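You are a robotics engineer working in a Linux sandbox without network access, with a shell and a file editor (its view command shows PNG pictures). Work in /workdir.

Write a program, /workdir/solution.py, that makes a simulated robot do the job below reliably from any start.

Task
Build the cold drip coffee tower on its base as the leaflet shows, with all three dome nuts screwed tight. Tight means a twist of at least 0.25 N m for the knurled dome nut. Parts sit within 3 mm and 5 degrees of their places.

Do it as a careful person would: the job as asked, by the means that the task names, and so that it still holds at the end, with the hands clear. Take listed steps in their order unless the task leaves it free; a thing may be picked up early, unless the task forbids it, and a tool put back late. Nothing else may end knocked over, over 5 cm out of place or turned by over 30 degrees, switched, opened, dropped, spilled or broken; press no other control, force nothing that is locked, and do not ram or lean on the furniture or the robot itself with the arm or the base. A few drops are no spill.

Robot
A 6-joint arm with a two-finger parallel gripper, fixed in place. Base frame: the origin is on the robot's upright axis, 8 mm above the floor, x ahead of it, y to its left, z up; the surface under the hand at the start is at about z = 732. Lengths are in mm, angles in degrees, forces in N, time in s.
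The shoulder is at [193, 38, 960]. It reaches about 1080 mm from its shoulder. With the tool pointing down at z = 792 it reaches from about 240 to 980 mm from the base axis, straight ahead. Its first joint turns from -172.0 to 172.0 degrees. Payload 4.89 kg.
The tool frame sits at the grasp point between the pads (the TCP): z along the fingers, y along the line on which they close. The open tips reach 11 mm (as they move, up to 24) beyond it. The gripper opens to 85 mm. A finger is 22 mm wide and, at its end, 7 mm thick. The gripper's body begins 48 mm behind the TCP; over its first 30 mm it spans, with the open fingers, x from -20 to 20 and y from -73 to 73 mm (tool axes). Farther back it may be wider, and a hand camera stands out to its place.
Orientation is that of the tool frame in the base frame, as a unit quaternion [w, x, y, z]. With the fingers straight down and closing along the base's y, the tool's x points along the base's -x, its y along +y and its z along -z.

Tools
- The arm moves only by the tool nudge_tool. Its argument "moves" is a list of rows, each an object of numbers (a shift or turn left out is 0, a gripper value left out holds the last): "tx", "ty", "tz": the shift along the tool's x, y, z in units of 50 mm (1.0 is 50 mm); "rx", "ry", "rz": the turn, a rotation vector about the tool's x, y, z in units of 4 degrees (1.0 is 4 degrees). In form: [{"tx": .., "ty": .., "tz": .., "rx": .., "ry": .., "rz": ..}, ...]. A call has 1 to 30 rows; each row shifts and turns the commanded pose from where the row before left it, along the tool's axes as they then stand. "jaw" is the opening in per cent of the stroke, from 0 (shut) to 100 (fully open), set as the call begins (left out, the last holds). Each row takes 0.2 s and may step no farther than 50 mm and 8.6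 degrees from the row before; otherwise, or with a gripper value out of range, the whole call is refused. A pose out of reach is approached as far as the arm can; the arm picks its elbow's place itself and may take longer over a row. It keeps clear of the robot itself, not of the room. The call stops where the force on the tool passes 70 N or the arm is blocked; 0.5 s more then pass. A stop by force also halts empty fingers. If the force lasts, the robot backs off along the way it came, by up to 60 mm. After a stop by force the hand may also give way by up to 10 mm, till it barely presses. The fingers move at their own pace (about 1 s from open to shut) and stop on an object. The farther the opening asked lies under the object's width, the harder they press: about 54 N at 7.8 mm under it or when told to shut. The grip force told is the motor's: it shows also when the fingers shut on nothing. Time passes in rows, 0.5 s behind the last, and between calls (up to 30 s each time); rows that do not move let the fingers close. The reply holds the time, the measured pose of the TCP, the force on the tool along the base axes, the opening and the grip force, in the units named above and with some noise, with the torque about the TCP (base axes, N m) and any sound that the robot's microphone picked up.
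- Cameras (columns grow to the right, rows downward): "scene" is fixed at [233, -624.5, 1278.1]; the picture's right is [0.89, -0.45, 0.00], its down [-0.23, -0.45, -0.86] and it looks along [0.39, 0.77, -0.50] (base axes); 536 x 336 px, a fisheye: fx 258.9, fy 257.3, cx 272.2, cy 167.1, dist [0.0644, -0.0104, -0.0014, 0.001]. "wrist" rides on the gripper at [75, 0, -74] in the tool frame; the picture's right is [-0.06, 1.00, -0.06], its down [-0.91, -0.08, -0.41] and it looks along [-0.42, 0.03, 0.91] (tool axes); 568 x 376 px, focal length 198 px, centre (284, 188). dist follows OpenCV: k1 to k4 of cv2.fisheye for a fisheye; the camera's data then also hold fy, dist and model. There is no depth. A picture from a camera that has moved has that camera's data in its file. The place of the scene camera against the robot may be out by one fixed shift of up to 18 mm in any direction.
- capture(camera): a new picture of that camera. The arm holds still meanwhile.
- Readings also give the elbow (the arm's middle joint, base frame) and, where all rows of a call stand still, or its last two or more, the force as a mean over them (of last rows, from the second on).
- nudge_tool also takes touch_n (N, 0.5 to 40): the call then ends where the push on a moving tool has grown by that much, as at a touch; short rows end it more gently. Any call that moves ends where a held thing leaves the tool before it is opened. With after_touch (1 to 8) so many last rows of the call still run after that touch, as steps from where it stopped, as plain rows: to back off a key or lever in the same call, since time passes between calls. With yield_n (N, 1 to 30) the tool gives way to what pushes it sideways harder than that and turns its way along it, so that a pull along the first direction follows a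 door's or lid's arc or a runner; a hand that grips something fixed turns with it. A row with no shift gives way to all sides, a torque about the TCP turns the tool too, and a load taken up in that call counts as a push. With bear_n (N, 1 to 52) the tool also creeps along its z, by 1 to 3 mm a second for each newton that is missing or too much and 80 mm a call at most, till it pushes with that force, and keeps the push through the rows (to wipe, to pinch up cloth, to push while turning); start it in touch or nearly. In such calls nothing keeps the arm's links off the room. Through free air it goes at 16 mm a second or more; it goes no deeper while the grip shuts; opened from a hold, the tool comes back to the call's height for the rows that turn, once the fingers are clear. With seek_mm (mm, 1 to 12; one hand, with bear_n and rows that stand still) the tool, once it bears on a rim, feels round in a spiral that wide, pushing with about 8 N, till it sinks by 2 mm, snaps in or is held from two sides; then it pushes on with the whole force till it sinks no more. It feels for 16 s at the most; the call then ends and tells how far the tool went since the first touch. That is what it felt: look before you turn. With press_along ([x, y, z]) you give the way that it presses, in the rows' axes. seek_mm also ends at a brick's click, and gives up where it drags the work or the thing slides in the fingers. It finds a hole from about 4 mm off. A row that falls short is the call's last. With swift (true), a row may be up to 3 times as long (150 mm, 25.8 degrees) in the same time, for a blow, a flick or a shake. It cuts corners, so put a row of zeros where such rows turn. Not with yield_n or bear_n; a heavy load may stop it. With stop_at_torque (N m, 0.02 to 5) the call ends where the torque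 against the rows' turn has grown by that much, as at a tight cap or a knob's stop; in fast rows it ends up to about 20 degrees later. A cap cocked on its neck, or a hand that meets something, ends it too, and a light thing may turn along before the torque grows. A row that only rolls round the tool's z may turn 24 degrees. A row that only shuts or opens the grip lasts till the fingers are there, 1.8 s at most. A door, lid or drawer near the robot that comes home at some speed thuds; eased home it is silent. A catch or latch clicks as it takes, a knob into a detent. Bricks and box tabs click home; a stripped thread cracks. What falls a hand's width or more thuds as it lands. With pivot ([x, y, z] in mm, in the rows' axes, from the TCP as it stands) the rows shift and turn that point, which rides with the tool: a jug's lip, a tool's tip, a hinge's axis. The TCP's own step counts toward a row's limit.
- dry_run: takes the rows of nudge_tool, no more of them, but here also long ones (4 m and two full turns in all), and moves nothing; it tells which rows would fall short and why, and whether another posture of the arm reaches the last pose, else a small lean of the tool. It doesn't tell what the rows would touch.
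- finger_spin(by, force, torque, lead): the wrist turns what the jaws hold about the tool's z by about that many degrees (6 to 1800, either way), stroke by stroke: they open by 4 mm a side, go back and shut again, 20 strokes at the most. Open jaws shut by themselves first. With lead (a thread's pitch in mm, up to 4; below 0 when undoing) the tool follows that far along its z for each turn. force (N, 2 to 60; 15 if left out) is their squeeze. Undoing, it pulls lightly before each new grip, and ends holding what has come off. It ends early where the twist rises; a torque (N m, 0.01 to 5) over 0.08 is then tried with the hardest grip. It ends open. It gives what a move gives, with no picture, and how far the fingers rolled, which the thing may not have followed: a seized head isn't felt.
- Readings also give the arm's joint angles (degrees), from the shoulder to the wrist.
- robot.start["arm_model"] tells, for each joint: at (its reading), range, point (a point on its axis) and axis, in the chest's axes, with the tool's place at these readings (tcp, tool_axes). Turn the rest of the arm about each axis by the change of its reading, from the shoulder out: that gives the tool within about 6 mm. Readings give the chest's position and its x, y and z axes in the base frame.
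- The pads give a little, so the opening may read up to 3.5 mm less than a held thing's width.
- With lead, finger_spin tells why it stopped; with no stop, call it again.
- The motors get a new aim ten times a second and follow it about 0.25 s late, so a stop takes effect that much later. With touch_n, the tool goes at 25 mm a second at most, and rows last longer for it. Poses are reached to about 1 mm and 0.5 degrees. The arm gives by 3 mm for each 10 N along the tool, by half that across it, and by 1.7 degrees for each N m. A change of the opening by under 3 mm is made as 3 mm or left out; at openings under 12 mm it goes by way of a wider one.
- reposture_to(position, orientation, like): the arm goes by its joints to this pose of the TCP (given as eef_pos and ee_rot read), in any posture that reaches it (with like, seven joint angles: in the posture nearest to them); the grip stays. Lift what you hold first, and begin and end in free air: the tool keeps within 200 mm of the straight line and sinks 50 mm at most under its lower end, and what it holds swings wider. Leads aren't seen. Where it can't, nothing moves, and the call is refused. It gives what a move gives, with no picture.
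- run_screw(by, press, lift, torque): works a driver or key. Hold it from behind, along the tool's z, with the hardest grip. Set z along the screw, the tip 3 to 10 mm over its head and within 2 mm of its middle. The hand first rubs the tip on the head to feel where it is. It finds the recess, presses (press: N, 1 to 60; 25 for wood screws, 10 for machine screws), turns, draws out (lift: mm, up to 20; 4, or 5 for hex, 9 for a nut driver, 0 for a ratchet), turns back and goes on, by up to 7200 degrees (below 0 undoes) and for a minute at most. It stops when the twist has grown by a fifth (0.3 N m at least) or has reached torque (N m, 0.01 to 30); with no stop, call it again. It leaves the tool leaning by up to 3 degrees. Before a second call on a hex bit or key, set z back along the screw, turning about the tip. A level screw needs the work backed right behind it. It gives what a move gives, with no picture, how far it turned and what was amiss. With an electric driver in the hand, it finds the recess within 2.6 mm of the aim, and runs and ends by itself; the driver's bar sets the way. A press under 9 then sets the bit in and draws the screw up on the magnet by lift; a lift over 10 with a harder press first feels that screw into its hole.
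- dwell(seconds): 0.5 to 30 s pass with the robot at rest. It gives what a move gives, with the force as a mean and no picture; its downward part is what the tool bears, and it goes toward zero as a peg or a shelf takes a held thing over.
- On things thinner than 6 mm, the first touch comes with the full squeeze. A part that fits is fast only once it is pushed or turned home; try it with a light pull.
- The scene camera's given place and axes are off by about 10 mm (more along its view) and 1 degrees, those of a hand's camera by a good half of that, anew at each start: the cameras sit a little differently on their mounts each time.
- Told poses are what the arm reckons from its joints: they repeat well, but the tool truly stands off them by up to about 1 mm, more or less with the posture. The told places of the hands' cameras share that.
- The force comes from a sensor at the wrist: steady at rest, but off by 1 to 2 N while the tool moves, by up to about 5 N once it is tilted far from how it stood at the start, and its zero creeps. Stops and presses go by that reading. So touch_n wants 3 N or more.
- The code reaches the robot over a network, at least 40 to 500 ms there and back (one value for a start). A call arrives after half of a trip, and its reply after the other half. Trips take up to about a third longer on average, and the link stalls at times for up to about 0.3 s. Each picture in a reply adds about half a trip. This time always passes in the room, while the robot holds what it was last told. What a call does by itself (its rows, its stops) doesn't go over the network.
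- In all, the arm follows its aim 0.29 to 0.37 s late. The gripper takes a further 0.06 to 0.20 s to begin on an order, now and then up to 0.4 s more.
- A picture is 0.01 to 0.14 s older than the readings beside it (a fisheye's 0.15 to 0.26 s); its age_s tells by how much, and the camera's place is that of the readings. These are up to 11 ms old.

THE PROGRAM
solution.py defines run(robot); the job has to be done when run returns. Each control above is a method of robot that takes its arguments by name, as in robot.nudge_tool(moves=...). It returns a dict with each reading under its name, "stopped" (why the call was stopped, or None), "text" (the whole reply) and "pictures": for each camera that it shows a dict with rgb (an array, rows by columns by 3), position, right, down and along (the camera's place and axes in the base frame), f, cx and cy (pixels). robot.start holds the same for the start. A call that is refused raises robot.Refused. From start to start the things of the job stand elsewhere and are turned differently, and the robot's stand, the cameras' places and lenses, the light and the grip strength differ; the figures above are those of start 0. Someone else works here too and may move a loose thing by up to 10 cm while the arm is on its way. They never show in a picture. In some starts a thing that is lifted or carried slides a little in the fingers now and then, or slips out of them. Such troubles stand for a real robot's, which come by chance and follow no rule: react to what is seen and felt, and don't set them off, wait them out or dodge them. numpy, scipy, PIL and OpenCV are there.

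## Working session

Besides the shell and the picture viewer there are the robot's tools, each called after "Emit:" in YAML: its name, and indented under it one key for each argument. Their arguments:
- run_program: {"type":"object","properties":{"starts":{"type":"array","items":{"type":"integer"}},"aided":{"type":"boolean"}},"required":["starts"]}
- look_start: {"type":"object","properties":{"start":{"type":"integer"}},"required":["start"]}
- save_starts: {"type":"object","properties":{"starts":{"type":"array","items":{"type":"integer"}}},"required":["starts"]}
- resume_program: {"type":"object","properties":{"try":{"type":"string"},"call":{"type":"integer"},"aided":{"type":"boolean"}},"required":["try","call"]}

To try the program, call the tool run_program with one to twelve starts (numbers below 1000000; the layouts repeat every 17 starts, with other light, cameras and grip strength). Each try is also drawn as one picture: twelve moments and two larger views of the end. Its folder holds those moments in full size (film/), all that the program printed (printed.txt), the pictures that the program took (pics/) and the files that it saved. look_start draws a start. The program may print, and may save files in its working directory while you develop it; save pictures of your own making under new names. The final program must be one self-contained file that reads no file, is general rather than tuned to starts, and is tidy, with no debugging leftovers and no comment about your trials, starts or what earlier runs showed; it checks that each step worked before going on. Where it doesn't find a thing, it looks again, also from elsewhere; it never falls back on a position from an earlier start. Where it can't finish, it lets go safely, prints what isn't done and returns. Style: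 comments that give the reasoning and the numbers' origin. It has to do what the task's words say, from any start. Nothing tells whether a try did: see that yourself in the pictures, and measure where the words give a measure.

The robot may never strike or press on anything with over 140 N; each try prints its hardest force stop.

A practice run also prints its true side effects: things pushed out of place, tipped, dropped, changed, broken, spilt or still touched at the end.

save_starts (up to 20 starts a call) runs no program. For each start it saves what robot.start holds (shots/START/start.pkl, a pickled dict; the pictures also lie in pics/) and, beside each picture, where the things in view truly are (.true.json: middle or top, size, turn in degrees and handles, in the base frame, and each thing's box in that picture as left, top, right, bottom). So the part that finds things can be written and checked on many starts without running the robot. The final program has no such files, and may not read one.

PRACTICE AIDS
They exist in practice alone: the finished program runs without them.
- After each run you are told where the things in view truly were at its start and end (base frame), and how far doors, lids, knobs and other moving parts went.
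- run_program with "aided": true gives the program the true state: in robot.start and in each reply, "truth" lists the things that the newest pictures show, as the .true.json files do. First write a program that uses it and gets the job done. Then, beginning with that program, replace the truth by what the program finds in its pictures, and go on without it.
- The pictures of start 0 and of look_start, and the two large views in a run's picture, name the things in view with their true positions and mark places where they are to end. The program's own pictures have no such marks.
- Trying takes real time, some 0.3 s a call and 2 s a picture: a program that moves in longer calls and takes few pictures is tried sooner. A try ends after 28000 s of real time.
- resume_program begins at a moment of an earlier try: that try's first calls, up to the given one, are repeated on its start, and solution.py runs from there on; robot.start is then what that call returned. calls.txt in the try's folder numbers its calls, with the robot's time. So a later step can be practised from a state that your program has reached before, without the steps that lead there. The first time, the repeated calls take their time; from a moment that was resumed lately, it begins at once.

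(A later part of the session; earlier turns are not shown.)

```bash
cd /workdir && cat src/d_job.py
```

```text
# --------------------------------------------------------------------------
# Telling the parts from the neighbouring kits' look-alikes
# --------------------------------------------------------------------------

# Bounds on logarithms of: brightness against the bench; red/green and green/blue
# against the grey base plate; and the spread of the brightness round the part.
WALNUT = [(-1.3, -0.15), (0.1, 0.5), (0.05, 0.6), (0, 0.2)]
BRASS = [(-0.9, 0.5), (0.02, 0.4), (0.28, 3), (0, 0.3)]
DOMED_BRASS = [(-1.8, -0.3), (0.1, 0.5), (0.55, 3), (0.17, 1)]
PALE = [(-0.45, 0.9), (-0.07, 0.06), (-0.1, 0.2), (0, 0.22)]
CLEAR = [(-0.35, 0.12), (-0.08, 0.06), (0, 0.28), (0, 0.13)]
# The circle (r, z) on each part where its material shows from above.
MATERIALS = {FLASK: (12, 30, CLEAR), SHELF: (29, 12, WALNUT), CYLINDER: (24.5, 38, BRASS),
             FILTER: (11, 6, PALE), SPREADER: (17, 9, PALE), PILLAR: (8, 60, WALNUT),
             NUT: (7, 19, DOMED_BRASS), VESSEL: (16, 17, BRASS), LID: (19, 11.3, WALNUT)}


def tones(body, views, r, z):
    """Log colours round a circle on a body: views by points by channels."""
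    found = []
    for view in views:
        pixels = view.pixels(body.outward(r * level(np.arange(0, 360, 20.0)) + z * UP))
        if view.shows(pixels).all():
            found.append(cv2.remap(view.rgb, pixels[None].astype(np.float32), None,
                                   cv2.INTER_LINEAR)[0])
    return np.log(np.array(found, float) + 8)


def plainly_seen(body, views, others):
    """Whether close views show a body. Two thirds of a part's edges show as a rule, a third
    for glass and the filter's steel stem, and a tenth to a fifth where there is no part."""
    return match(body, views, others=others)[0] > {FLASK: 0.2, VESSEL: 0.2, FILTER: 0.27}.get(body.shape, 0.4)


def best_views(views, place, count):
    showing = [v for v in views if v.shows(v.pixels(place))]
    return sorted(showing, key=lambda v: np.linalg.norm(v.eye - place))[:count]


# --------------------------------------------------------------------------
# Grips and seats
# --------------------------------------------------------------------------

# Where the pads take each part, the better way first: its width there, how low they may reach
# and where that band ends. They reach as low as the tower allows, as parts may slide.
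# The shelf's ring is 13.4 mm thick, but the flat inner pad meets the hollow with its edges,
# which makes 16.3 mm; the shelf's second band is an eye.
BANDS = {FLASK: [(56, 22, 40), (37, 55, 66)], SHELF: [(16.3, 1.5, 12), (24, 1.5, 12)],
         CYLINDER: [(44, 40, 56)], FILTER: [(7, 56, 72)], SPREADER: [(47, 2, 18)],
         PILLAR: [(22, 28, 60)], NUT: [(24.4, 2, 15)], VESSEL: [(58, 42, 75)],
         LID: [(18, 13, 28)]}

# Heights over the bench for each step of the leaflet: where the part's foot first meets the
# tower, and where it comes to rest.
SEATS = [(20, 14), (ROD_TOP, 105.7), (117.7, 84), (140, 87), (160, 134),
         *[(ROD_TOP, 117.7)] * 3, (ROD_TOP, 177.7), *[(ROD_TOP, 189.7)] * 3, (189.7, 175.7),
         (250.7, 244.4)]
PITCH = 1.25  # the rods are M8
ROD_END = (8, 192, ROD_TOP)  # the band on a rod that stands out of the upper shelf
TIGHT = 0.38  # N m: well over the 0.25 asked for, and about what the loose base withstands


class Grip:
    """A hold on a standing part: the tool's pose, and the width between the pads."""

    def __init__(self, body, band, heading, tilt, spot=(0, 0, 0)):
        self.width, lowest, highest = np.array(band) * body.scale
        self.heading, self.tilt, self.tool = heading, tilt, hand(heading, tilt)
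        # A leaning pad, 22 mm wide, reaches lowest with one corner. The middle of its level
        # chord, a little higher up, goes on the spot, so that shutting does not shift the part.
        slope, height = np.tan(np.radians(abs(tilt) + 1e-6)), min(highest - lowest, 11)
        ahead = min(height / slope, 22 * np.hypot(1, slope) - height * slope)
        way = -1 if tilt < 0 else 1
        corner = body.outward(spot) + lowest * UP - way * level(heading) * (ahead - height * slope) / 2
        self.tcp = corner - 11 * way * self.tool[:, 0] - tip_reach(self.width) * self.tool[:, 2]

    @property
    def pose(self):
        return self.tcp, self.tool


def carried(body, start, end):
    """Where a held body is after the tool has gone from one pose to another."""
    rotation = end[1] @ start[1].T
    return Body(body.shape, end[0] + rotation @ (body.place - start[0]), rotation @ body.axes,
                body.scale)


def carried_pose(pose, old, new):
    """A pose that goes along with a body."""
    rotation = new.axes @ old.axes.T
    return new.place + rotation @ (pose[0] - old.place), rotation @ pose[1]


def setting_pose(body, pose, goal, heading):
    """The tool's pose that stands a body, now held at pose, at goal, near that heading."""
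    swing = np.cross(body.axes[:, 2], UP)
    rotation = turn(unit(swing) * body.lean)
    spin = wrap(heading - heading_of(rotation @ pose[1]))
    if not body.shape.round:
        spin += wrap(bearing_of(goal.axes[:, 0]) - bearing_of(rotation @ body.axes[:, 0]) - spin, 120)
    rotation = turn(spin * UP) @ rotation
    return goal.place + rotation @ (pose[0] - body.place), rotation @ pose[1]


def raised(pose, height):
    return pose[0] + height * UP, pose[1]


def lowest_point(pose, opening):
    return pose[0][2] + (hand_points(round(opening)) @ pose[1][2]).min()


# --------------------------------------------------------------------------
# The job
# --------------------------------------------------------------------------

class Job:
    BENCH = 740  # the task gives 732, and the robot's stand differs by about 1 cm

    def __init__(self, robot):
        self.arm = Arm(robot)
        self.base = self.rods = None
        self.built, self.loose = [], []
        self.strangers = np.zeros((0, 4))  # posts over whatever else stands on the bench
        self.held = None  # the body in the fingers, and the tool's pose at which it is so
        self.vacated = None  # where that body stood
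        self.bench_tone = self.grey_tone = None

    # ---- keeping clear ----

    def posts(self, but=None):
        bodies = [b for b in [self.base] + self.built + self.loose if b is not None and b is not but]
        return np.vstack([self.strangers] + [b.posts() for b in bodies])

    def clearance(self, pose, opening, posts):
        tcp, tool = pose
        return min(gap(tcp + hand_points(round(opening)) @ tool.T, 0, posts),
                   gap(self.arm.links(tcp, tool), Arm.LINK_RADIUS + 5, posts))

    def in_hand(self, pose=None):
        return carried(*self.held, pose or self.arm.pose)

    def route(self, start, end, opening):
        """Rows from pose to pose: direct if that is short and clear, else up, over and down."""
        arm, posts = self.arm, self.posts()

        def room(pose):
            least = self.clearance(pose, opening, posts)
            if self.held:
                least = min(least, gap(self.in_hand(pose).outward(self.held[0].shape.points), 0, posts))
            return least

        enough = min(20, room(start) - 1, room(end) - 1)
        spare = min(6, arm.spare(*start), arm.spare(*end))
        ways = [[]] if apart(start[0], end[0]) < 60 else []
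        top = max(start[0][2], end[0][2])
        for aside, rise in itertools.product((0, 90, -90), (0, 50, 110, 180, 250)):
            ways.append([(np.r_[p[:2], top + rise] + aside * level(arm.bearing(p) + 90) * (p[2] < top), r)
                         for p, r in (start, end)])
            if aside:
                ways[-1] = [raised(start, 30)] + ways[-1] + [raised(end, 30)]
        best = (-np.inf, None)
        for way in ways:
            corners, rows = [start] + way + [end], []
            for a, b in zip(corners, corners[1:]):
                if np.linalg.norm(a[0] - b[0]) > 0.01 or not way or not np.allclose(a[1], b[1]):
                    rows += [arm.drawn_in(*pose, spare) for pose in arm.line(a, b, 30)]
            least = np.inf
            for before, pose in zip([start] + rows, rows):
                # Away from its ends, where it runs fast, a way has to leave more room.
                far = min(np.linalg.norm(pose[0] - start[0]), np.linalg.norm(pose[0] - end[0])) > 110
                halfway = arm.between(before, pose, [0.5])[0]
                least = min(least, min(room(pose), room(halfway)) - (20 if far else enough))
                if least < best[0]:
                    break
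            if least >= 0:
                return rows
            if least > best[0]:
                best = (least, rows)
        if best[0] < 3 - max(enough, 8):
            raise Setback("no clear way")
        return best[1]

    def travel(self, pose):
        stopped = self.arm.follow(self.route(self.arm.aim, pose, self.arm.opening))
        if stopped:
            raise Setback("stopped on the way: " + stopped)

    # ---- finding things ----

    def over_bench(self, bearing, distance, height, twist=0):
        """A picture from high enough to pass over the tower and the leaflets (260 mm)."""
        place = self.arm.shoulder + distance * level(bearing)
        self.travel(self.arm.drawn_in(np.r_[place[:2], self.BENCH + height], hand(bearing + twist)))
        return self.arm.look()

    def spot_base(self, views):
        """Where the base's plate and ring show best, each view on its own, and how well."""
        total = 0
        for view in views:
            chart = Chart([view], self.arm.shoulder, 1200, 4.0)
            score = np.max([chart.rings(np.array([[0, 0, 80 * k, self.BENCH + 10]]))
                            + 0.5 * chart.rings(np.array([[0, 0, 31 * k, self.BENCH + 18]]))
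                            for k in (0.9, 0.95, 1, 1.05, 1.1)], 0)
            # Before calibration the views disagree by about 10 mm.
            spread = cv2.dilate(np.maximum(score, 0) ** 2, np.ones((5, 5)))
            total = total + cv2.GaussianBlur(spread, (0, 0), 1.5)
        return np.r_[chart.peaks(total, 1, 60)[0], self.BENCH], total.max()

    def bench_views(self, centre):
        """Two rows of pictures over the kit. The twists move the fingers' blind spots about."""
        height = 300 if len(self.built) < 13 else 350
        return [self.over_bench(self.arm.bearing(centre) + side, distance, height, twist)
                for side, distance, twist in ((-32, 500, 0), (-16, 500, 25), (0, 500, -25),
                                              (16, 500, 25), (32, 500, 0), (30, 780, -20),
                                              (15, 780, 20), (-15, 780, -20), (-30, 780, 20))]

    def base_views(self, centre):
        """Pictures from all round the base: large turns and tilts show the mount's error."""
        views = []
        for side, tilt in ((-130, 0), (-70, 0), (-50, 30), (0, 30), (50, 30), (0, 0), (70, 0), (130, 0)):
            heading = self.arm.bearing(centre) + side
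            tcp = centre + 290 * UP - 3 * tilt * level(heading)
            self.travel(self.arm.drawn_in(tcp, hand(heading, tilt)))
            views.append(self.arm.look())
        return views

    def measure_base(self, views, centre):
        chart, trials = Chart(views, centre, 115, 1.5), []
        for z, k in itertools.product(self.BENCH + np.arange(-32, 33, 4), np.arange(0.86, 1.15, 0.02)):
            score = chart.rings(np.array([[0, 0, 80 * k, z + 8], [0, 0, 29 * k, z + 20],
                                          [0, 0, 33 * k, z + 20]]))
            trials.append((score.max(), k, *chart.peaks(score, 1, 10)[0], z))
        _, scale, *place = max(trials)
        base = max((Body(BASE, place, turn(a * UP), scale) for a in range(0, 120, 2)),
                   key=lambda b: match(b, views)[0])
        return fit(base, views, (5, 5, 5, 0, 0, 5, 0.05), widths=(4, 3, 2, 2, 1.5, 1, 1))

    def find_base(self):
        """Searches the bench for the base and calibrates the camera; returns the views."""
        views = []
        for bearings in ((25, -5, -35, -65), (-95, -50, -20, 10, 55, 85)):
            views += [self.over_bench(bearing, 620, 390) for bearing in bearings]
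            centre, score = self.spot_base(views)
            if score < 0.6:  # the base scores 1 to 2, other round things under 0.5
                continue
            views += self.bench_views(centre) + self.base_views(centre)
            if min(len(room_spots(views, calibrate=True)) for _ in range(2)) < 20:
                continue
            base = self.measure_base(views[-8:], centre)
            if match(base, views[-8:])[0] > 0.5:
                # The farthest rod first, so that the camera never hangs over a finished one.
                self.rods = np.array(sorted(ROD_CIRCLE * SPOKES, reverse=True,
                                            key=lambda rod: apart(base.outward(rod), self.arm.shoulder)))
                self.base = base
                self.bench_tone = np.median(tones(base, views, 100, 0), (0, 1))
                self.grey_tone = np.median(tones(base, views, 48, 12), (0, 1))
                return views
        raise Setback("the base is not to be seen")

    def survey(self):
        """Finds the base, the loose parts and whatever else stands about."""
        if self.base is None:
            views = self.find_base()
        else:
            views = self.bench_views(self.base.place)
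            if not self.recheck_base(best_views(views, self.base.middle, 4), 200):
                views += self.base_views(self.base.place)
                if not self.recheck_base(views[-8:], 200):
                    raise Setback("the base is no longer to be seen")
        self.find_parts(views)
        self.find_strangers(views)

    def merit(self, body, views):
        """How well the body's edges match, less what speaks against its material."""
        r, z, bounds = MATERIALS[body.shape]
        merit, seen = match(body, views)[0], tones(body, views, r, z)
        if len(seen):
            tone = np.median(seen, (0, 1))
            red, green, blue = tone - self.grey_tone
            looks = np.array([(tone - self.bench_tone).mean(), red - green, green - blue,
                              np.median(seen.mean(2).std(1))])
            merit -= np.abs(looks - np.clip(looks, *np.transpose(bounds))) @ [0.5, 2, 1, 2]
        return merit

    def find_parts(self, views):
        """Lists the standing parts that are still to be built in."""
        bench, scale = self.base.place[2], self.base.scale
        chart, wanted = Chart(views, self.base.place, 560, 2.0), LEAFLET_ORDER[len(self.built):]
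        self.loose = []
        # The plainest parts claim their places first, the faint glass last.
        for shape in (SHELF, PILLAR, LID, FILTER, SPREADER, CYLINDER, NUT, VESSEL, FLASK):
            if shape not in wanted:
                continue
            rims = scale * shape.rims[(shape.rims[:, 3] > 2) & (shape.rims[:, 2] > 4)
                                      & ~shape.rims[:, :2].any(1)]
            rims[:, 3] = bench + 3 * np.round(rims[:, 3] / 3)  # so that shapes share their fields
            found = []
            for x, y in chart.peaks(chart.rings(rims), 16, 12):
                body = Body(shape, (x, y, bench), np.eye(3), scale)
                near = best_views(views, body.middle, 8)
                if len(near) < 2:
                    continue
                if not shape.round:
                    body = max((body.moved(by=a * UP) for a in range(0, 120, 2)),
                               key=lambda b: match(b, near[:3])[0])
                body = slide(body, near, 2, 1)[0]
                # A kit lies round its own base; the neighbours' parts begin some 350 mm off.
                remote = max(apart(body.place, self.base.place) - 350, 0) / 1000
                found.append((self.merit(body, near) - remote, body))
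            missing = wanted.count(shape)
            for merit, body in sorted(found, key=lambda f: -f[0]):
                taken = any(apart(body.place, b.place) < min(b.shape.radius, 36) + 8
                            for b in self.loose) or apart(body.place, self.base.place) < 80 * scale
                if missing and not taken and merit > (0.18 if shape in (FLASK, VESSEL) else 0.42):
                    self.loose.append(body)
                    missing -= 1

    def find_strangers(self, views):
        """Posts over all spots that stand above the bench and belong to no part of the kit."""
        spots = room_spots(views)
        spots = spots[(spots[:, 2] > self.base.place[2] + 10) & (spots[:, 2] < self.base.place[2] + 265)]
        for body in [self.base] + self.loose:
            spots = spots[np.hypot(*(spots - body.place).T[:2]) > body.shape.radius * body.scale + 25]
        cells = {tuple(spot[:2] // 25): spot for spot in spots[np.argsort(spots[:, 2])]}
        self.strangers = np.array([(x, y, 10, z) for x, y, z in cells.values()]).reshape(-1, 4)

    def built_on(self, base):
        return [carried(b, (self.base.place, self.base.axes), (base.place, base.axes))
                for b in self.built]

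    def recheck_base(self, views, span=0):
        """Follows the base, which stands loose, to where these views show it, if they do, up to
        span away. This also takes out the arm's own error in the posture that it works in."""
        held = [self.in_hand()] if self.held else []

        def showing(base):
            tower = [base] + self.built_on(base) + held
            return np.mean([match(b, views, others=[o for o in tower if o is not b])[0]
                            for b in tower[:len(tower) - len(held)] if not b.shape.round])

        starts = [self.base]
        if span:
            chart, k = Chart(views, self.base.place, span + 90, 1.5), self.base.scale
            plate = chart.rings(np.array([[0, 0, 80 * k, self.base.place[2] + z * k] for z in (0, 10.5)]))
            for place in chart.peaks(plate, 2, 8):
                shift = np.r_[place - self.base.place[:2], 0]
                starts.append(max((self.base.moved(shift, a * UP) for a in range(-60, 60, 2)), key=showing))
        fits = [fit(start, views, (2, 2, 0.7, 0.1, 0.1, 1, 0), self.built_on(start) + held,
                    about=start.outward(150 * UP), widths=(3, 2, 1.5, 1, 1)) for start in starts]
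        base = max(fits, key=showing)
        if showing(base) < 0.38:
            return False
        self.base, self.built = base, self.built_on(base)
        return True

    # ---- planning ----

    def rods_without(self, shape):
        """The places, in the base's frame, of the rods that bear no such part yet."""
        return self.rods[LEAFLET_ORDER[:len(self.built)].count(shape):]

    def goal(self):
        """The next part at its place on the tower, and how far above that it meets the tower."""
        step = len(self.built)
        shape, (entry, seat) = LEAFLET_ORDER[step], SEATS[step]
        place = self.base.outward(seat * UP)
        if shape in (PILLAR, NUT):
            place = self.base.outward(self.rods_without(shape)[0] + seat * UP)
        elif shape not in (FLASK, SHELF):
            bearer = {CYLINDER: 1, FILTER: 2, SPREADER: 2, VESSEL: 8, LID: 12}[shape]
            place[:2] = self.built[bearer].place[:2]
        axes = turn(bearing_of(self.base.axes[:, 0]) * UP)
        return Body(shape, place, axes, self.base.scale), (entry - seat) * self.base.scale

    def grips(self, body, way, tilt):
        band = BANDS[body.shape][way]
        if body.shape.round:
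            return [Grip(body, band, self.arm.bearing(body.place) + side, tilt)
                    for side in range(-165, 166, 5)]
        spokes = [(bearing_of(body.axes @ spoke), spoke) for spoke in SPOKES]
        if way:
            return [Grip(body, band, bearing + skew, tilt, ROD_CIRCLE * spoke)
                    for bearing, spoke in spokes for skew in (-15, 0, 15, 165, 180, 195)]
        return [Grip(body, band, bearing + side, tilt, -27.9 * spoke)
                for bearing, spoke in spokes for side in (-90, 90)]

    def grip_cost(self, pose, opening, lift, posts):
        """Smaller for a pose with more room and less twist; infinite if it can't be had."""
        spare = min(self.arm.spare(*pose), self.arm.spare(*raised(pose, lift)))
        if not self.arm.reaches(*pose, 2) or spare < 2:
            return np.inf
        lowest = lowest_point(pose, opening)  # what stays under that is not in the way
        room = self.clearance(pose, opening, posts[posts[:, 3] > lowest - 0.2])
        if room < 1.5 or lowest < self.base.place[2]:
            return np.inf
        return 60 / min(room, 15) + 45 / min(spare, 20) + abs(self.arm.roll(*pose) - 8) / 60

    def plan(self, body, goal, lift):
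        """The best grip that serves both to take the body and to stand it at goal:
        (cost, grip, heading at the goal). A negative tilt has the camera on the upper side."""
        posts, best = self.posts(but=body), (np.inf, None, None)
        headings = bearing_of(goal.axes[:, 0]) + np.arange(0, 360, 10 if body.shape.round else 120)
        tilts = (0, 2, 4, 6, 8, 11, 14, 18, 22, 26, 30, 35, 40, 45, -15, -22, -30, -38, -45)
        for way, tilt in itertools.product(range(len(BANDS[body.shape])), tilts):
            handicap = 8 * way + abs(tilt) / 5
            if handicap + 13 > best[0]:
                continue
            takes = [(self.grip_cost(g.pose, g.width + 16, 50, posts), g)
                     for g in self.grips(body, way, tilt)]
            takes = sorted((t for t in takes if t[0] < np.inf), key=lambda t: t[0])
            for (cost, grip), heading in itertools.product(takes[:1 if body.shape.round else 6], headings):
                pose = setting_pose(body, grip.pose, goal, heading)
                cost += self.grip_cost(pose, grip.width + 8, lift, posts) + handicap
                if cost < best[0]:
                    best = (cost, grip, heading_of(pose[1]))
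        return best
```

```bash
cd /workdir && cat src/a_shapes.py src/c_arm.py
```

```text
"""Builds the cold drip coffee tower in the order of its leaflet.

Everything is found with the wrist camera, whose mount is first calibrated from
the pictures themselves. The kit's parts are turned shapes of known proportions,
so their rims and outlines are fitted to the edges in the pictures: on the bench,
in the fingers and on the tower. Lengths are in mm, angles in degrees.
"""
import functools
import itertools

import cv2
import numpy as np
from scipy.optimize import least_squares
from scipy.spatial.transform import Rotation

UP = np.array([0.0, 0.0, 1.0])


def unit(v):
    return v / (np.linalg.norm(v, axis=-1, keepdims=True) + 1e-12)


def turn(vector):
    """Rotation matrix of a rotation vector."""
    return Rotation.from_rotvec(vector, degrees=True).as_matrix()


def turn_vector(matrix):
    return Rotation.from_matrix(matrix).as_rotvec(degrees=True)


def level(bearing):
    """Level unit vector(s) at a bearing from the x axis."""
    a = np.radians(bearing)
    return np.stack([np.cos(a), np.sin(a), 0 * a], -1)


def bearing_of(v):
    return np.degrees(np.arctan2(v[1], v[0]))


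def wrap(angle, period=360):
    return (angle + period / 2) % period - period / 2


def apart(a, b):
    """Distance as seen from above."""
    return float(np.hypot(a[0] - b[0], a[1] - b[1]))


# --------------------------------------------------------------------------
# The kit. Sizes are triangulated from close pictures and hold for a base plate
# 160 mm across; the whole kit is scaled by what the plate measures.
# --------------------------------------------------------------------------

ROD_CIRCLE = 66.0
ROD_TOP = 203.5
SPOKES = level(np.array([0.0, 120.0, 240.0]))


def hidden(points, eye, tubes):
    """Which points lie behind upright tubes (x, y, inner r, outer r, z0, z1)."""
    way = unit(eye - points)
    start = (points + 0.7 * way)[:, None]
    x, y, inner, outer, z0, z1 = tubes.T
    rise = np.where(np.abs(way[:, 2:]) < 1e-6, 1e-6, way[:, 2:])
    ta, tb = (z0 + 0.2 - start[..., 2]) / rise, (z1 - 0.2 - start[..., 2]) / rise
    t0, t1 = np.maximum(np.minimum(ta, tb), 0), np.maximum(ta, tb)
    t1 = np.minimum(t1, np.linalg.norm(eye - points, axis=1)[:, None])
    dx, dy = start[..., 0] - x, start[..., 1] - y
    wx, wy = way[:, :1], way[:, 1:2]
    nearest = np.clip(-(dx * wx + dy * wy) / (wx ** 2 + wy ** 2 + 1e-12), t0, t1)
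    r0, r1, least = (np.hypot(dx + t * wx, dy + t * wy) for t in (t0, t1, nearest))
    return ((t1 > t0) & (least < outer - 0.2) & (np.maximum(r0, r1) > inner + 0.2)).any(1)


class Shape:
    """A part about its own upright axis, with z = 0 at its foot.

    hub describes what lies round that axis, spoke what lies round each of the
    three rod places. Each has rims (r, z), walls (r, z0, z1) whose outline
    shows, and tubes (inner r, outer r, z0, z1), opaque ones and those of glass.
    """

    def __init__(self, name, height, radius, hub, spoke=None, arm_edges=()):
        self.name, self.height, self.radius = name, height, radius
        self.round = spoke is None
        groups = [(np.zeros(3), hub)]
        if spoke:
            groups += [(ROD_CIRCLE * s, spoke) for s in SPOKES]

        def gather(key, width):
            rows = [(*at[:2], *row) for at, group in groups for row in group.get(key, ())]
            return np.array(rows, float).reshape(-1, width + 2)

        self.rims, self.walls = gather("rims", 2), gather("walls", 3)
        self.tubes = gather("tubes", 4)
        self.bulk = np.vstack([self.tubes, gather("glass", 4)])
        points, tangents = [], []
        for x, y, r, z in self.rims:
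            out = level(np.linspace(0, 360, int(np.clip(2.5 * r, 16, 72)), endpoint=False))
            points.append([x, y, z] + r * out)
            tangents.append(np.cross(UP, out))
        for along, (start, end, side, z) in itertools.product(SPOKES, arm_edges):
            run = np.linspace(start, end, 7)[:, None] * along
            points.append(run + side * np.cross(UP, along) + z * UP)
            tangents.append(np.tile(along, (7, 1)))
        self.points, self.tangents = np.vstack(points), np.vstack(tangents)

    def outline(self, eye):
        """Points and tangents of the edges that such an eye sees."""
        points, tangents = [self.points], [self.tangents]
        for x, y, r, z0, z1 in self.walls:
            distance = apart(eye, (x, y))
            if distance > 1.3 * r:
                heights = np.arange(z0 + 1.5, z1, 3.0)[:, None] * UP
                for side in np.degrees(np.arccos(r / distance)) * np.array([-1, 1]):
                    out = level(bearing_of(eye - [x, y, 0]) + side)
                    points.append([x, y, 0] + r * out + heights)
                    tangents.append(np.tile(UP, (len(heights), 1)))
        points, tangents = np.vstack(points), np.vstack(tangents)
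        seen = ~hidden(points, eye, self.tubes)
        return points[seen], tangents[seen]


BASE = Shape(
    "base", ROD_TOP, 80,
    dict(rims=[(80, 0), (80, 10.5), (29, 20), (33, 20)],
         tubes=[(0, 80, 0, 12), (29, 33, 12, 20)]),
    dict(rims=[(8.9, 105), (2.7, ROD_TOP)], walls=[(9, 12, 105), (4, 105, 202)],
         tubes=[(0, 9, 12, 105), (0, 4, 105, ROD_TOP)]))
FLASK = Shape(
    "flask", 66, 28,
    dict(rims=[(28, 3), (25, 3), (28, 40), (25, 40), (18.5, 54), (15.5, 54), (18.5, 66),
               (15.5, 66)],
         walls=[(28, 0, 40), (18.5, 54, 66)], glass=[(25, 28, 0, 46), (15.5, 18.5, 46, 66)]))
SHELF = Shape(
    "shelf", 12, 78,
    dict(rims=[(22.6, 11.2), (22.6, 1), (36, 12), (36, 0)], tubes=[(22.6, 36, 0, 12)]),
    dict(rims=[(4.9, 11), (12, 12), (12, 0)], walls=[(12, 0, 12)], tubes=[(5.7, 12, 0, 12)]),
    arm_edges=[(38, 55, -8, 12), (38, 55, 8, 12)])
CYLINDER = Shape(
    "coffee cylinder", 56, 27,
    dict(rims=[(22, 3), (27, 33), (27, 38), (21.9, 38), (22, 56), (19, 56)],
         walls=[(22, 0, 33), (22, 38, 56)], tubes=[(22, 27, 33, 38)], glass=[(19, 22, 0, 56)]))
FILTER = Shape(
    "ceramic filter", 74, 18,
    dict(rims=[(18, 0), (18, 6), (2, 74)], walls=[(18, 0, 6), (3.5, 6, 71)],
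         tubes=[(0, 18, 0, 6), (0, 3.5, 6, 74)]))
SPREADER = Shape(
    "drip spreader", 18, 23.5,
    dict(rims=[(23.4, 6), (23.4, 18), (20.4, 18), (20.4, 9), (4.2, 9)], walls=[(23.4, 6, 18)],
         tubes=[(15, 18.4, 0, 6), (4.2, 23.4, 6, 9), (20.4, 23.4, 9, 18)]))
PILLAR = Shape(
    "pillar", 60, 11,
    dict(rims=[(11, 0), (11, 60), (4.8, 59), (4.8, 1)], walls=[(11, 0, 60)],
         tubes=[(5.7, 11, 0, 60), (0, 10, 2, 58)]))
NUT = Shape(
    "dome nut", 22.5, 12.3,
    dict(rims=[(12.3, 0), (12.1, 15), (10, 15)], walls=[(12.2, 0, 15)],
         tubes=[(0, 12.3, 0, 15), (0, 8, 15, 19), (0, 4, 19, 22.5)]))
VESSEL = Shape(
    "water vessel", 75, 29,
    dict(rims=[(22, 0), (29, 12), (29, 17), (26, 17), (29, 75), (26, 75)],
         walls=[(22, 0, 12), (29, 12, 75)],
         tubes=[(0, 22, 0, 12), (0, 29, 12, 17)], glass=[(26, 29, 17, 75)]))
LID = Shape(
    "lid", 28, 30,
    dict(rims=[(30, 6), (30, 9), (28.2, 11.3), (7.7, 11.3), (9, 26), (7, 28)],
         walls=[(8.4, 15, 22)], tubes=[(0, 25.4, 0, 6), (0, 30, 6, 9), (0, 28, 9, 11.3),
                                       (0, 7.7, 11.3, 28)]))

LEAFLET_ORDER = [FLASK, SHELF, CYLINDER, FILTER, SPREADER, PILLAR, PILLAR, PILLAR, SHELF,
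                 NUT, NUT, NUT, VESSEL, LID]


class Body:
    """A shape at a place (its foot), with its axes and scale."""

    def __init__(self, shape, place, axes, scale):
        self.shape, self.scale = shape, scale
        self.place, self.axes = np.array(place, float), np.array(axes, float)

    def outward(self, points):
        return self.place + self.scale * np.asarray(points, float) @ self.axes.T

    def inward(self, points):
        return (points - self.place) @ self.axes / self.scale

    @property
    def middle(self):
        return self.outward(UP * self.shape.height / 2)

    @property
    def top(self):
        return self.posts()[:, 3].max()

    @property
    def lean(self):
        return np.degrees(np.arccos(np.clip(self.axes[2, 2], -1, 1)))

    def moved(self, shift=(0, 0, 0), by=(0, 0, 0), grow=0.0, about=None):
        about, rotation = self.place if about is None else about, turn(by)
        return Body(self.shape, about + rotation @ (self.place - about) + shift,
                    rotation @ self.axes, self.scale + grow)

    def posts(self):
        """Upright cylinders (x, y, radius, top) that cover the body."""
        rows, slant = [], np.sin(np.radians(self.lean))
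        for x, y, _, r, z0, z1 in self.shape.bulk:
            for z in np.linspace(z1, z0, (self.lean > 5) + 1 + int((z1 - z0) * slant / 8)):
                at = self.outward([x, y, z])
                rows.append((at[0], at[1], r * self.scale, at[2] + r * self.scale * slant))
        return np.array(rows)


# --------------------------------------------------------------------------
# The arm
# --------------------------------------------------------------------------

class Setback(Exception):
    """A step did not work out; the job looks again and tries anew."""


def hand(heading, tilt=0.0):
    """Tool axes with the camera looking towards heading and the fingers leaning that way."""
    return turn(heading * UP) @ turn([0, -tilt, 0]) @ np.diag([-1.0, 1, -1])


def heading_of(tool):
    return bearing_of(np.cross(tool[:, 1], UP) - tool[:, 0])


def gap(points, radii, posts):
    """Least distance from balls to upright posts (x, y, radius, top), told up to 40 mm."""
    reach = np.max(radii) + 40
    low, high = points.min(0) - reach, points.max(0) + reach
    posts = posts[(posts[:, :2] + posts[:, 2:3] > low[:2]).all(1)
                  & (posts[:, :2] - posts[:, 2:3] < high[:2]).all(1) & (posts[:, 3] > low[2])]
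    least = 40.0
    for x, y, radius, top in posts:
        out = np.sqrt((points[:, 0] - x) ** 2 + (points[:, 1] - y) ** 2) - radius
        over = points[:, 2] - top
        distance = np.where((out > 0) & (over > 0), np.sqrt(out ** 2 + over ** 2),
                            np.maximum(out, over))
        least = min(least, (distance - radii).min())
    return least


class Arm:
    """Moves the tool between poses (TCP, axes) in the base frame and keeps its readings."""

    STROKE = 85.1
    LINK_RADIUS = 42  # the forearm and the wrist housings, as the scene camera shows them

    def __init__(self, robot):
        self.robot, self.mount = robot, Mount()
        self.read(robot.start)
        self.aim = self.pose
        model = robot.start["arm_model"]
        points, axes = np.array(model["point"]), np.array(model["axis"])
        self.shoulder = points[0] + robot.start["chest position"]
        self.sideways = (points[6] - points[0]) @ axes[1]
        self.upper, self.fore = (np.linalg.norm(np.cross(points[b] - points[a], axes[1]))
                                 for a, b in ((1, 3), (3, 4)))
        self.wrist = abs((points[6] - points[5]) @ axes[5])
        self.hand = (model["tcp"] - points[5]) @ axes[6]
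        self.roll_limit = model["range"][6][1]

    def read(self, reply):
        w, x, y, z = reply["ee_rot"]
        self.tcp, self.tool = np.array(reply["eef_pos"]), Rotation.from_quat([x, y, z, w]).as_matrix()
        self.opening, self.reply = reply["opening"], reply
        return reply

    @property
    def pose(self):
        return self.tcp, self.tool

    def bearing(self, place):
        return bearing_of(place - self.shoulder)

    def joints(self, tcp, tool):
        """The bearing of the arm's plane, and the wrist's three corners from the hand back."""
        last = tcp - self.hand * tool[:, 2]
        plane = self.bearing(last) - np.degrees(
            np.arcsin(min(1, self.sideways / apart(last, self.shoulder))))
        left = level(plane + 90)
        middle = last - self.wrist * unit(np.cross(tool[:, 2], left))
        return plane, last, middle, middle - self.sideways * left

    def spare(self, tcp, tool):
        """How much farther the elbow could stretch at a pose."""
        return self.upper + self.fore - np.linalg.norm(self.joints(tcp, tool)[3] - self.shoulder)

    def roll(self, tcp, tool):
        """The hand's heading against the arm's plane, which the last joint has to make."""
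        return wrap(heading_of(tool) - self.joints(tcp, tool)[0])

    def reaches(self, tcp, tool, spare=6):
        return self.spare(tcp, tool) >= spare and abs(self.roll(tcp, tool)) < self.roll_limit - 12

    def drawn_in(self, tcp, tool, spare=6):
        """The pose, taken towards the robot as far as is needed to reach it."""
        inward = -level(self.bearing(tcp))
        for _ in range(20):
            short = spare - self.spare(tcp, tool)
            if short <= 0:
                break
            tcp = tcp + inward * (short + 0.1)
        return tcp, tool

    def links(self, tcp, tool):
        """Points along the forearm and the wrist."""
        plane, last, middle, first = self.joints(tcp, tool)
        span = min(np.linalg.norm(first - self.shoulder), self.upper + self.fore)
        out, left = unit(first - self.shoulder), level(plane + 90)
        along = (span ** 2 + self.upper ** 2 - self.fore ** 2) / (2 * span)
        elbow = (self.shoulder + along * out
                 + np.sqrt(max(self.upper ** 2 - along ** 2, 0)) * np.cross(out, left))
        pieces = [(elbow, first, 20), (first - 20 * left, middle, 9), (middle, last, 6),
                  (last - 20 * tool[:, 2], last + 50 * tool[:, 2], 5)]
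        return np.vstack([np.linspace(a, b, n) for a, b, n in pieces])

    def between(self, start, end, shares):
        """Poses on the direct way, which bends round the robot. The hand turns the way round
        that its last joint allows."""
        (p0, r0), (p1, r1) = start, end
        h0, sweep = heading_of(r0), wrap(self.bearing(p1) - self.bearing(p0)) * UP
        p0, p1 = p0 - self.shoulder, turn(-sweep) @ (p1 - self.shoulder)
        swing = (self.roll(*end) - self.roll(*start)
                 + wrap(self.joints(*end)[0] - self.joints(*start)[0]))
        lean0, lean1 = turn(-h0 * UP) @ r0, turn(-(h0 + swing) * UP) @ r1
        change = turn_vector(lean0.T @ lean1)
        return [(self.shoulder + turn(s * sweep) @ (p0 + s * (p1 - p0)),
                 turn((h0 + s * swing) * UP) @ lean0 @ turn(s * change)) for s in shares]

    def line(self, start, end, step=36.0):
        """One pose for each row of a direct move, with short rows to start and to stop."""
        poses = self.between(start, end, np.linspace(0, 1, 5))
        angle = sum(np.linalg.norm(turn_vector(a[1].T @ b[1])) for a, b in zip(poses, poses[1:]))
        need = max(np.linalg.norm(end[0] - start[0]) / step, angle / 7.5)
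        paces = [0.35] + [1] * int(np.ceil(max(need - 0.7, 0))) + [0.35]
        return self.between(start, end, np.cumsum(paces) / sum(paces))

    def follow(self, poses, opening=None, loaded=False, **options):
        """Sets the jaws, runs through poses, a row each, and rests; returns why it stopped, if so."""
        poses = [self.aim] * (1 if opening is None else 2) + list(poses)
        poses.append(poses[-1])
        if opening is not None:
            options["jaw"] = float(np.clip(100 * opening / self.STROKE, 0, 100))
        for first in range(0, len(poses) - 1, 30):
            batch, rows = poses[first:first + 31], []
            for (tcp, tool), (next_tcp, next_tool) in zip(batch, batch[1:]):
                step = np.r_[(next_tcp - tcp) @ tool / 50, turn_vector(tool.T @ next_tool) / 4]
                rows.append(dict(zip(("tx", "ty", "tz", "rx", "ry", "rz"), step.round(6).tolist())))
            reply = self.read(self.robot.nudge_tool(moves=rows, **options))
            if reply["stopped"] or not loaded and np.linalg.norm(self.tcp - batch[-1][0]) > 15:
                self.aim = self.pose
                return reply["stopped"] or "the arm fell short"
        # Rows count from the commanded pose, which is not told. The joints stick by half a
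        # millimetre either way, so it is taken to lie between what was asked and what is read,
        # unless a load bends the arm.
        self.aim = self.between(poses[-1], self.pose, [0 if loaded else 0.5])[0]
        return None

    def go(self, pose, step=30.0, **options):
        return self.follow(self.line(self.aim, pose, step), **options)

    def settle(self, tcp, tool):
        """Repeats a move till it ends within the 1 mm and 0.5 degrees by which moves scatter."""
        for _ in range(4):
            if (np.linalg.norm(tcp - self.tcp) < 0.7
                    and np.linalg.norm(turn_vector(tool.T @ self.tool)) < 0.4):
                break
            self.go((tcp, tool))

    def feel(self, pose, step, force=5.0):
        """Goes straight to a pose in rows of that length; tells what stopped it, if anything."""
        count = 1 + int(np.linalg.norm(pose[0] - self.tcp) / step)
        return self.follow(self.between(self.aim, pose, np.arange(1, count + 1) / count), touch_n=force)

    def jaws(self, opening):
        self.follow([], opening)

    @property
    def side(self):
        """The hand's heading, counted from the bearing at which it stands."""
        return wrap(heading_of(self.aim[1]) - self.bearing(self.tcp))

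    def twirl(self, tcp, side, pace, **options):
        """Rolls the upright hand to that side, by pace a row, while it goes to tcp."""
        count = int(np.ceil(abs(side - self.side) / pace)) or 1
        places = np.linspace(self.aim[0], tcp, count + 1)[1:]
        headings = self.bearing(self.tcp) + np.linspace(self.side, side, count + 1)[1:]
        return self.follow(zip(places, map(hand, headings)), swift=pace > 8, **options)

    def look(self):
        picture = self.robot.capture(camera="wrist")["pictures"]["wrist"]
        return View(picture, self.mount, self.tcp, self.tool, self.opening)
```

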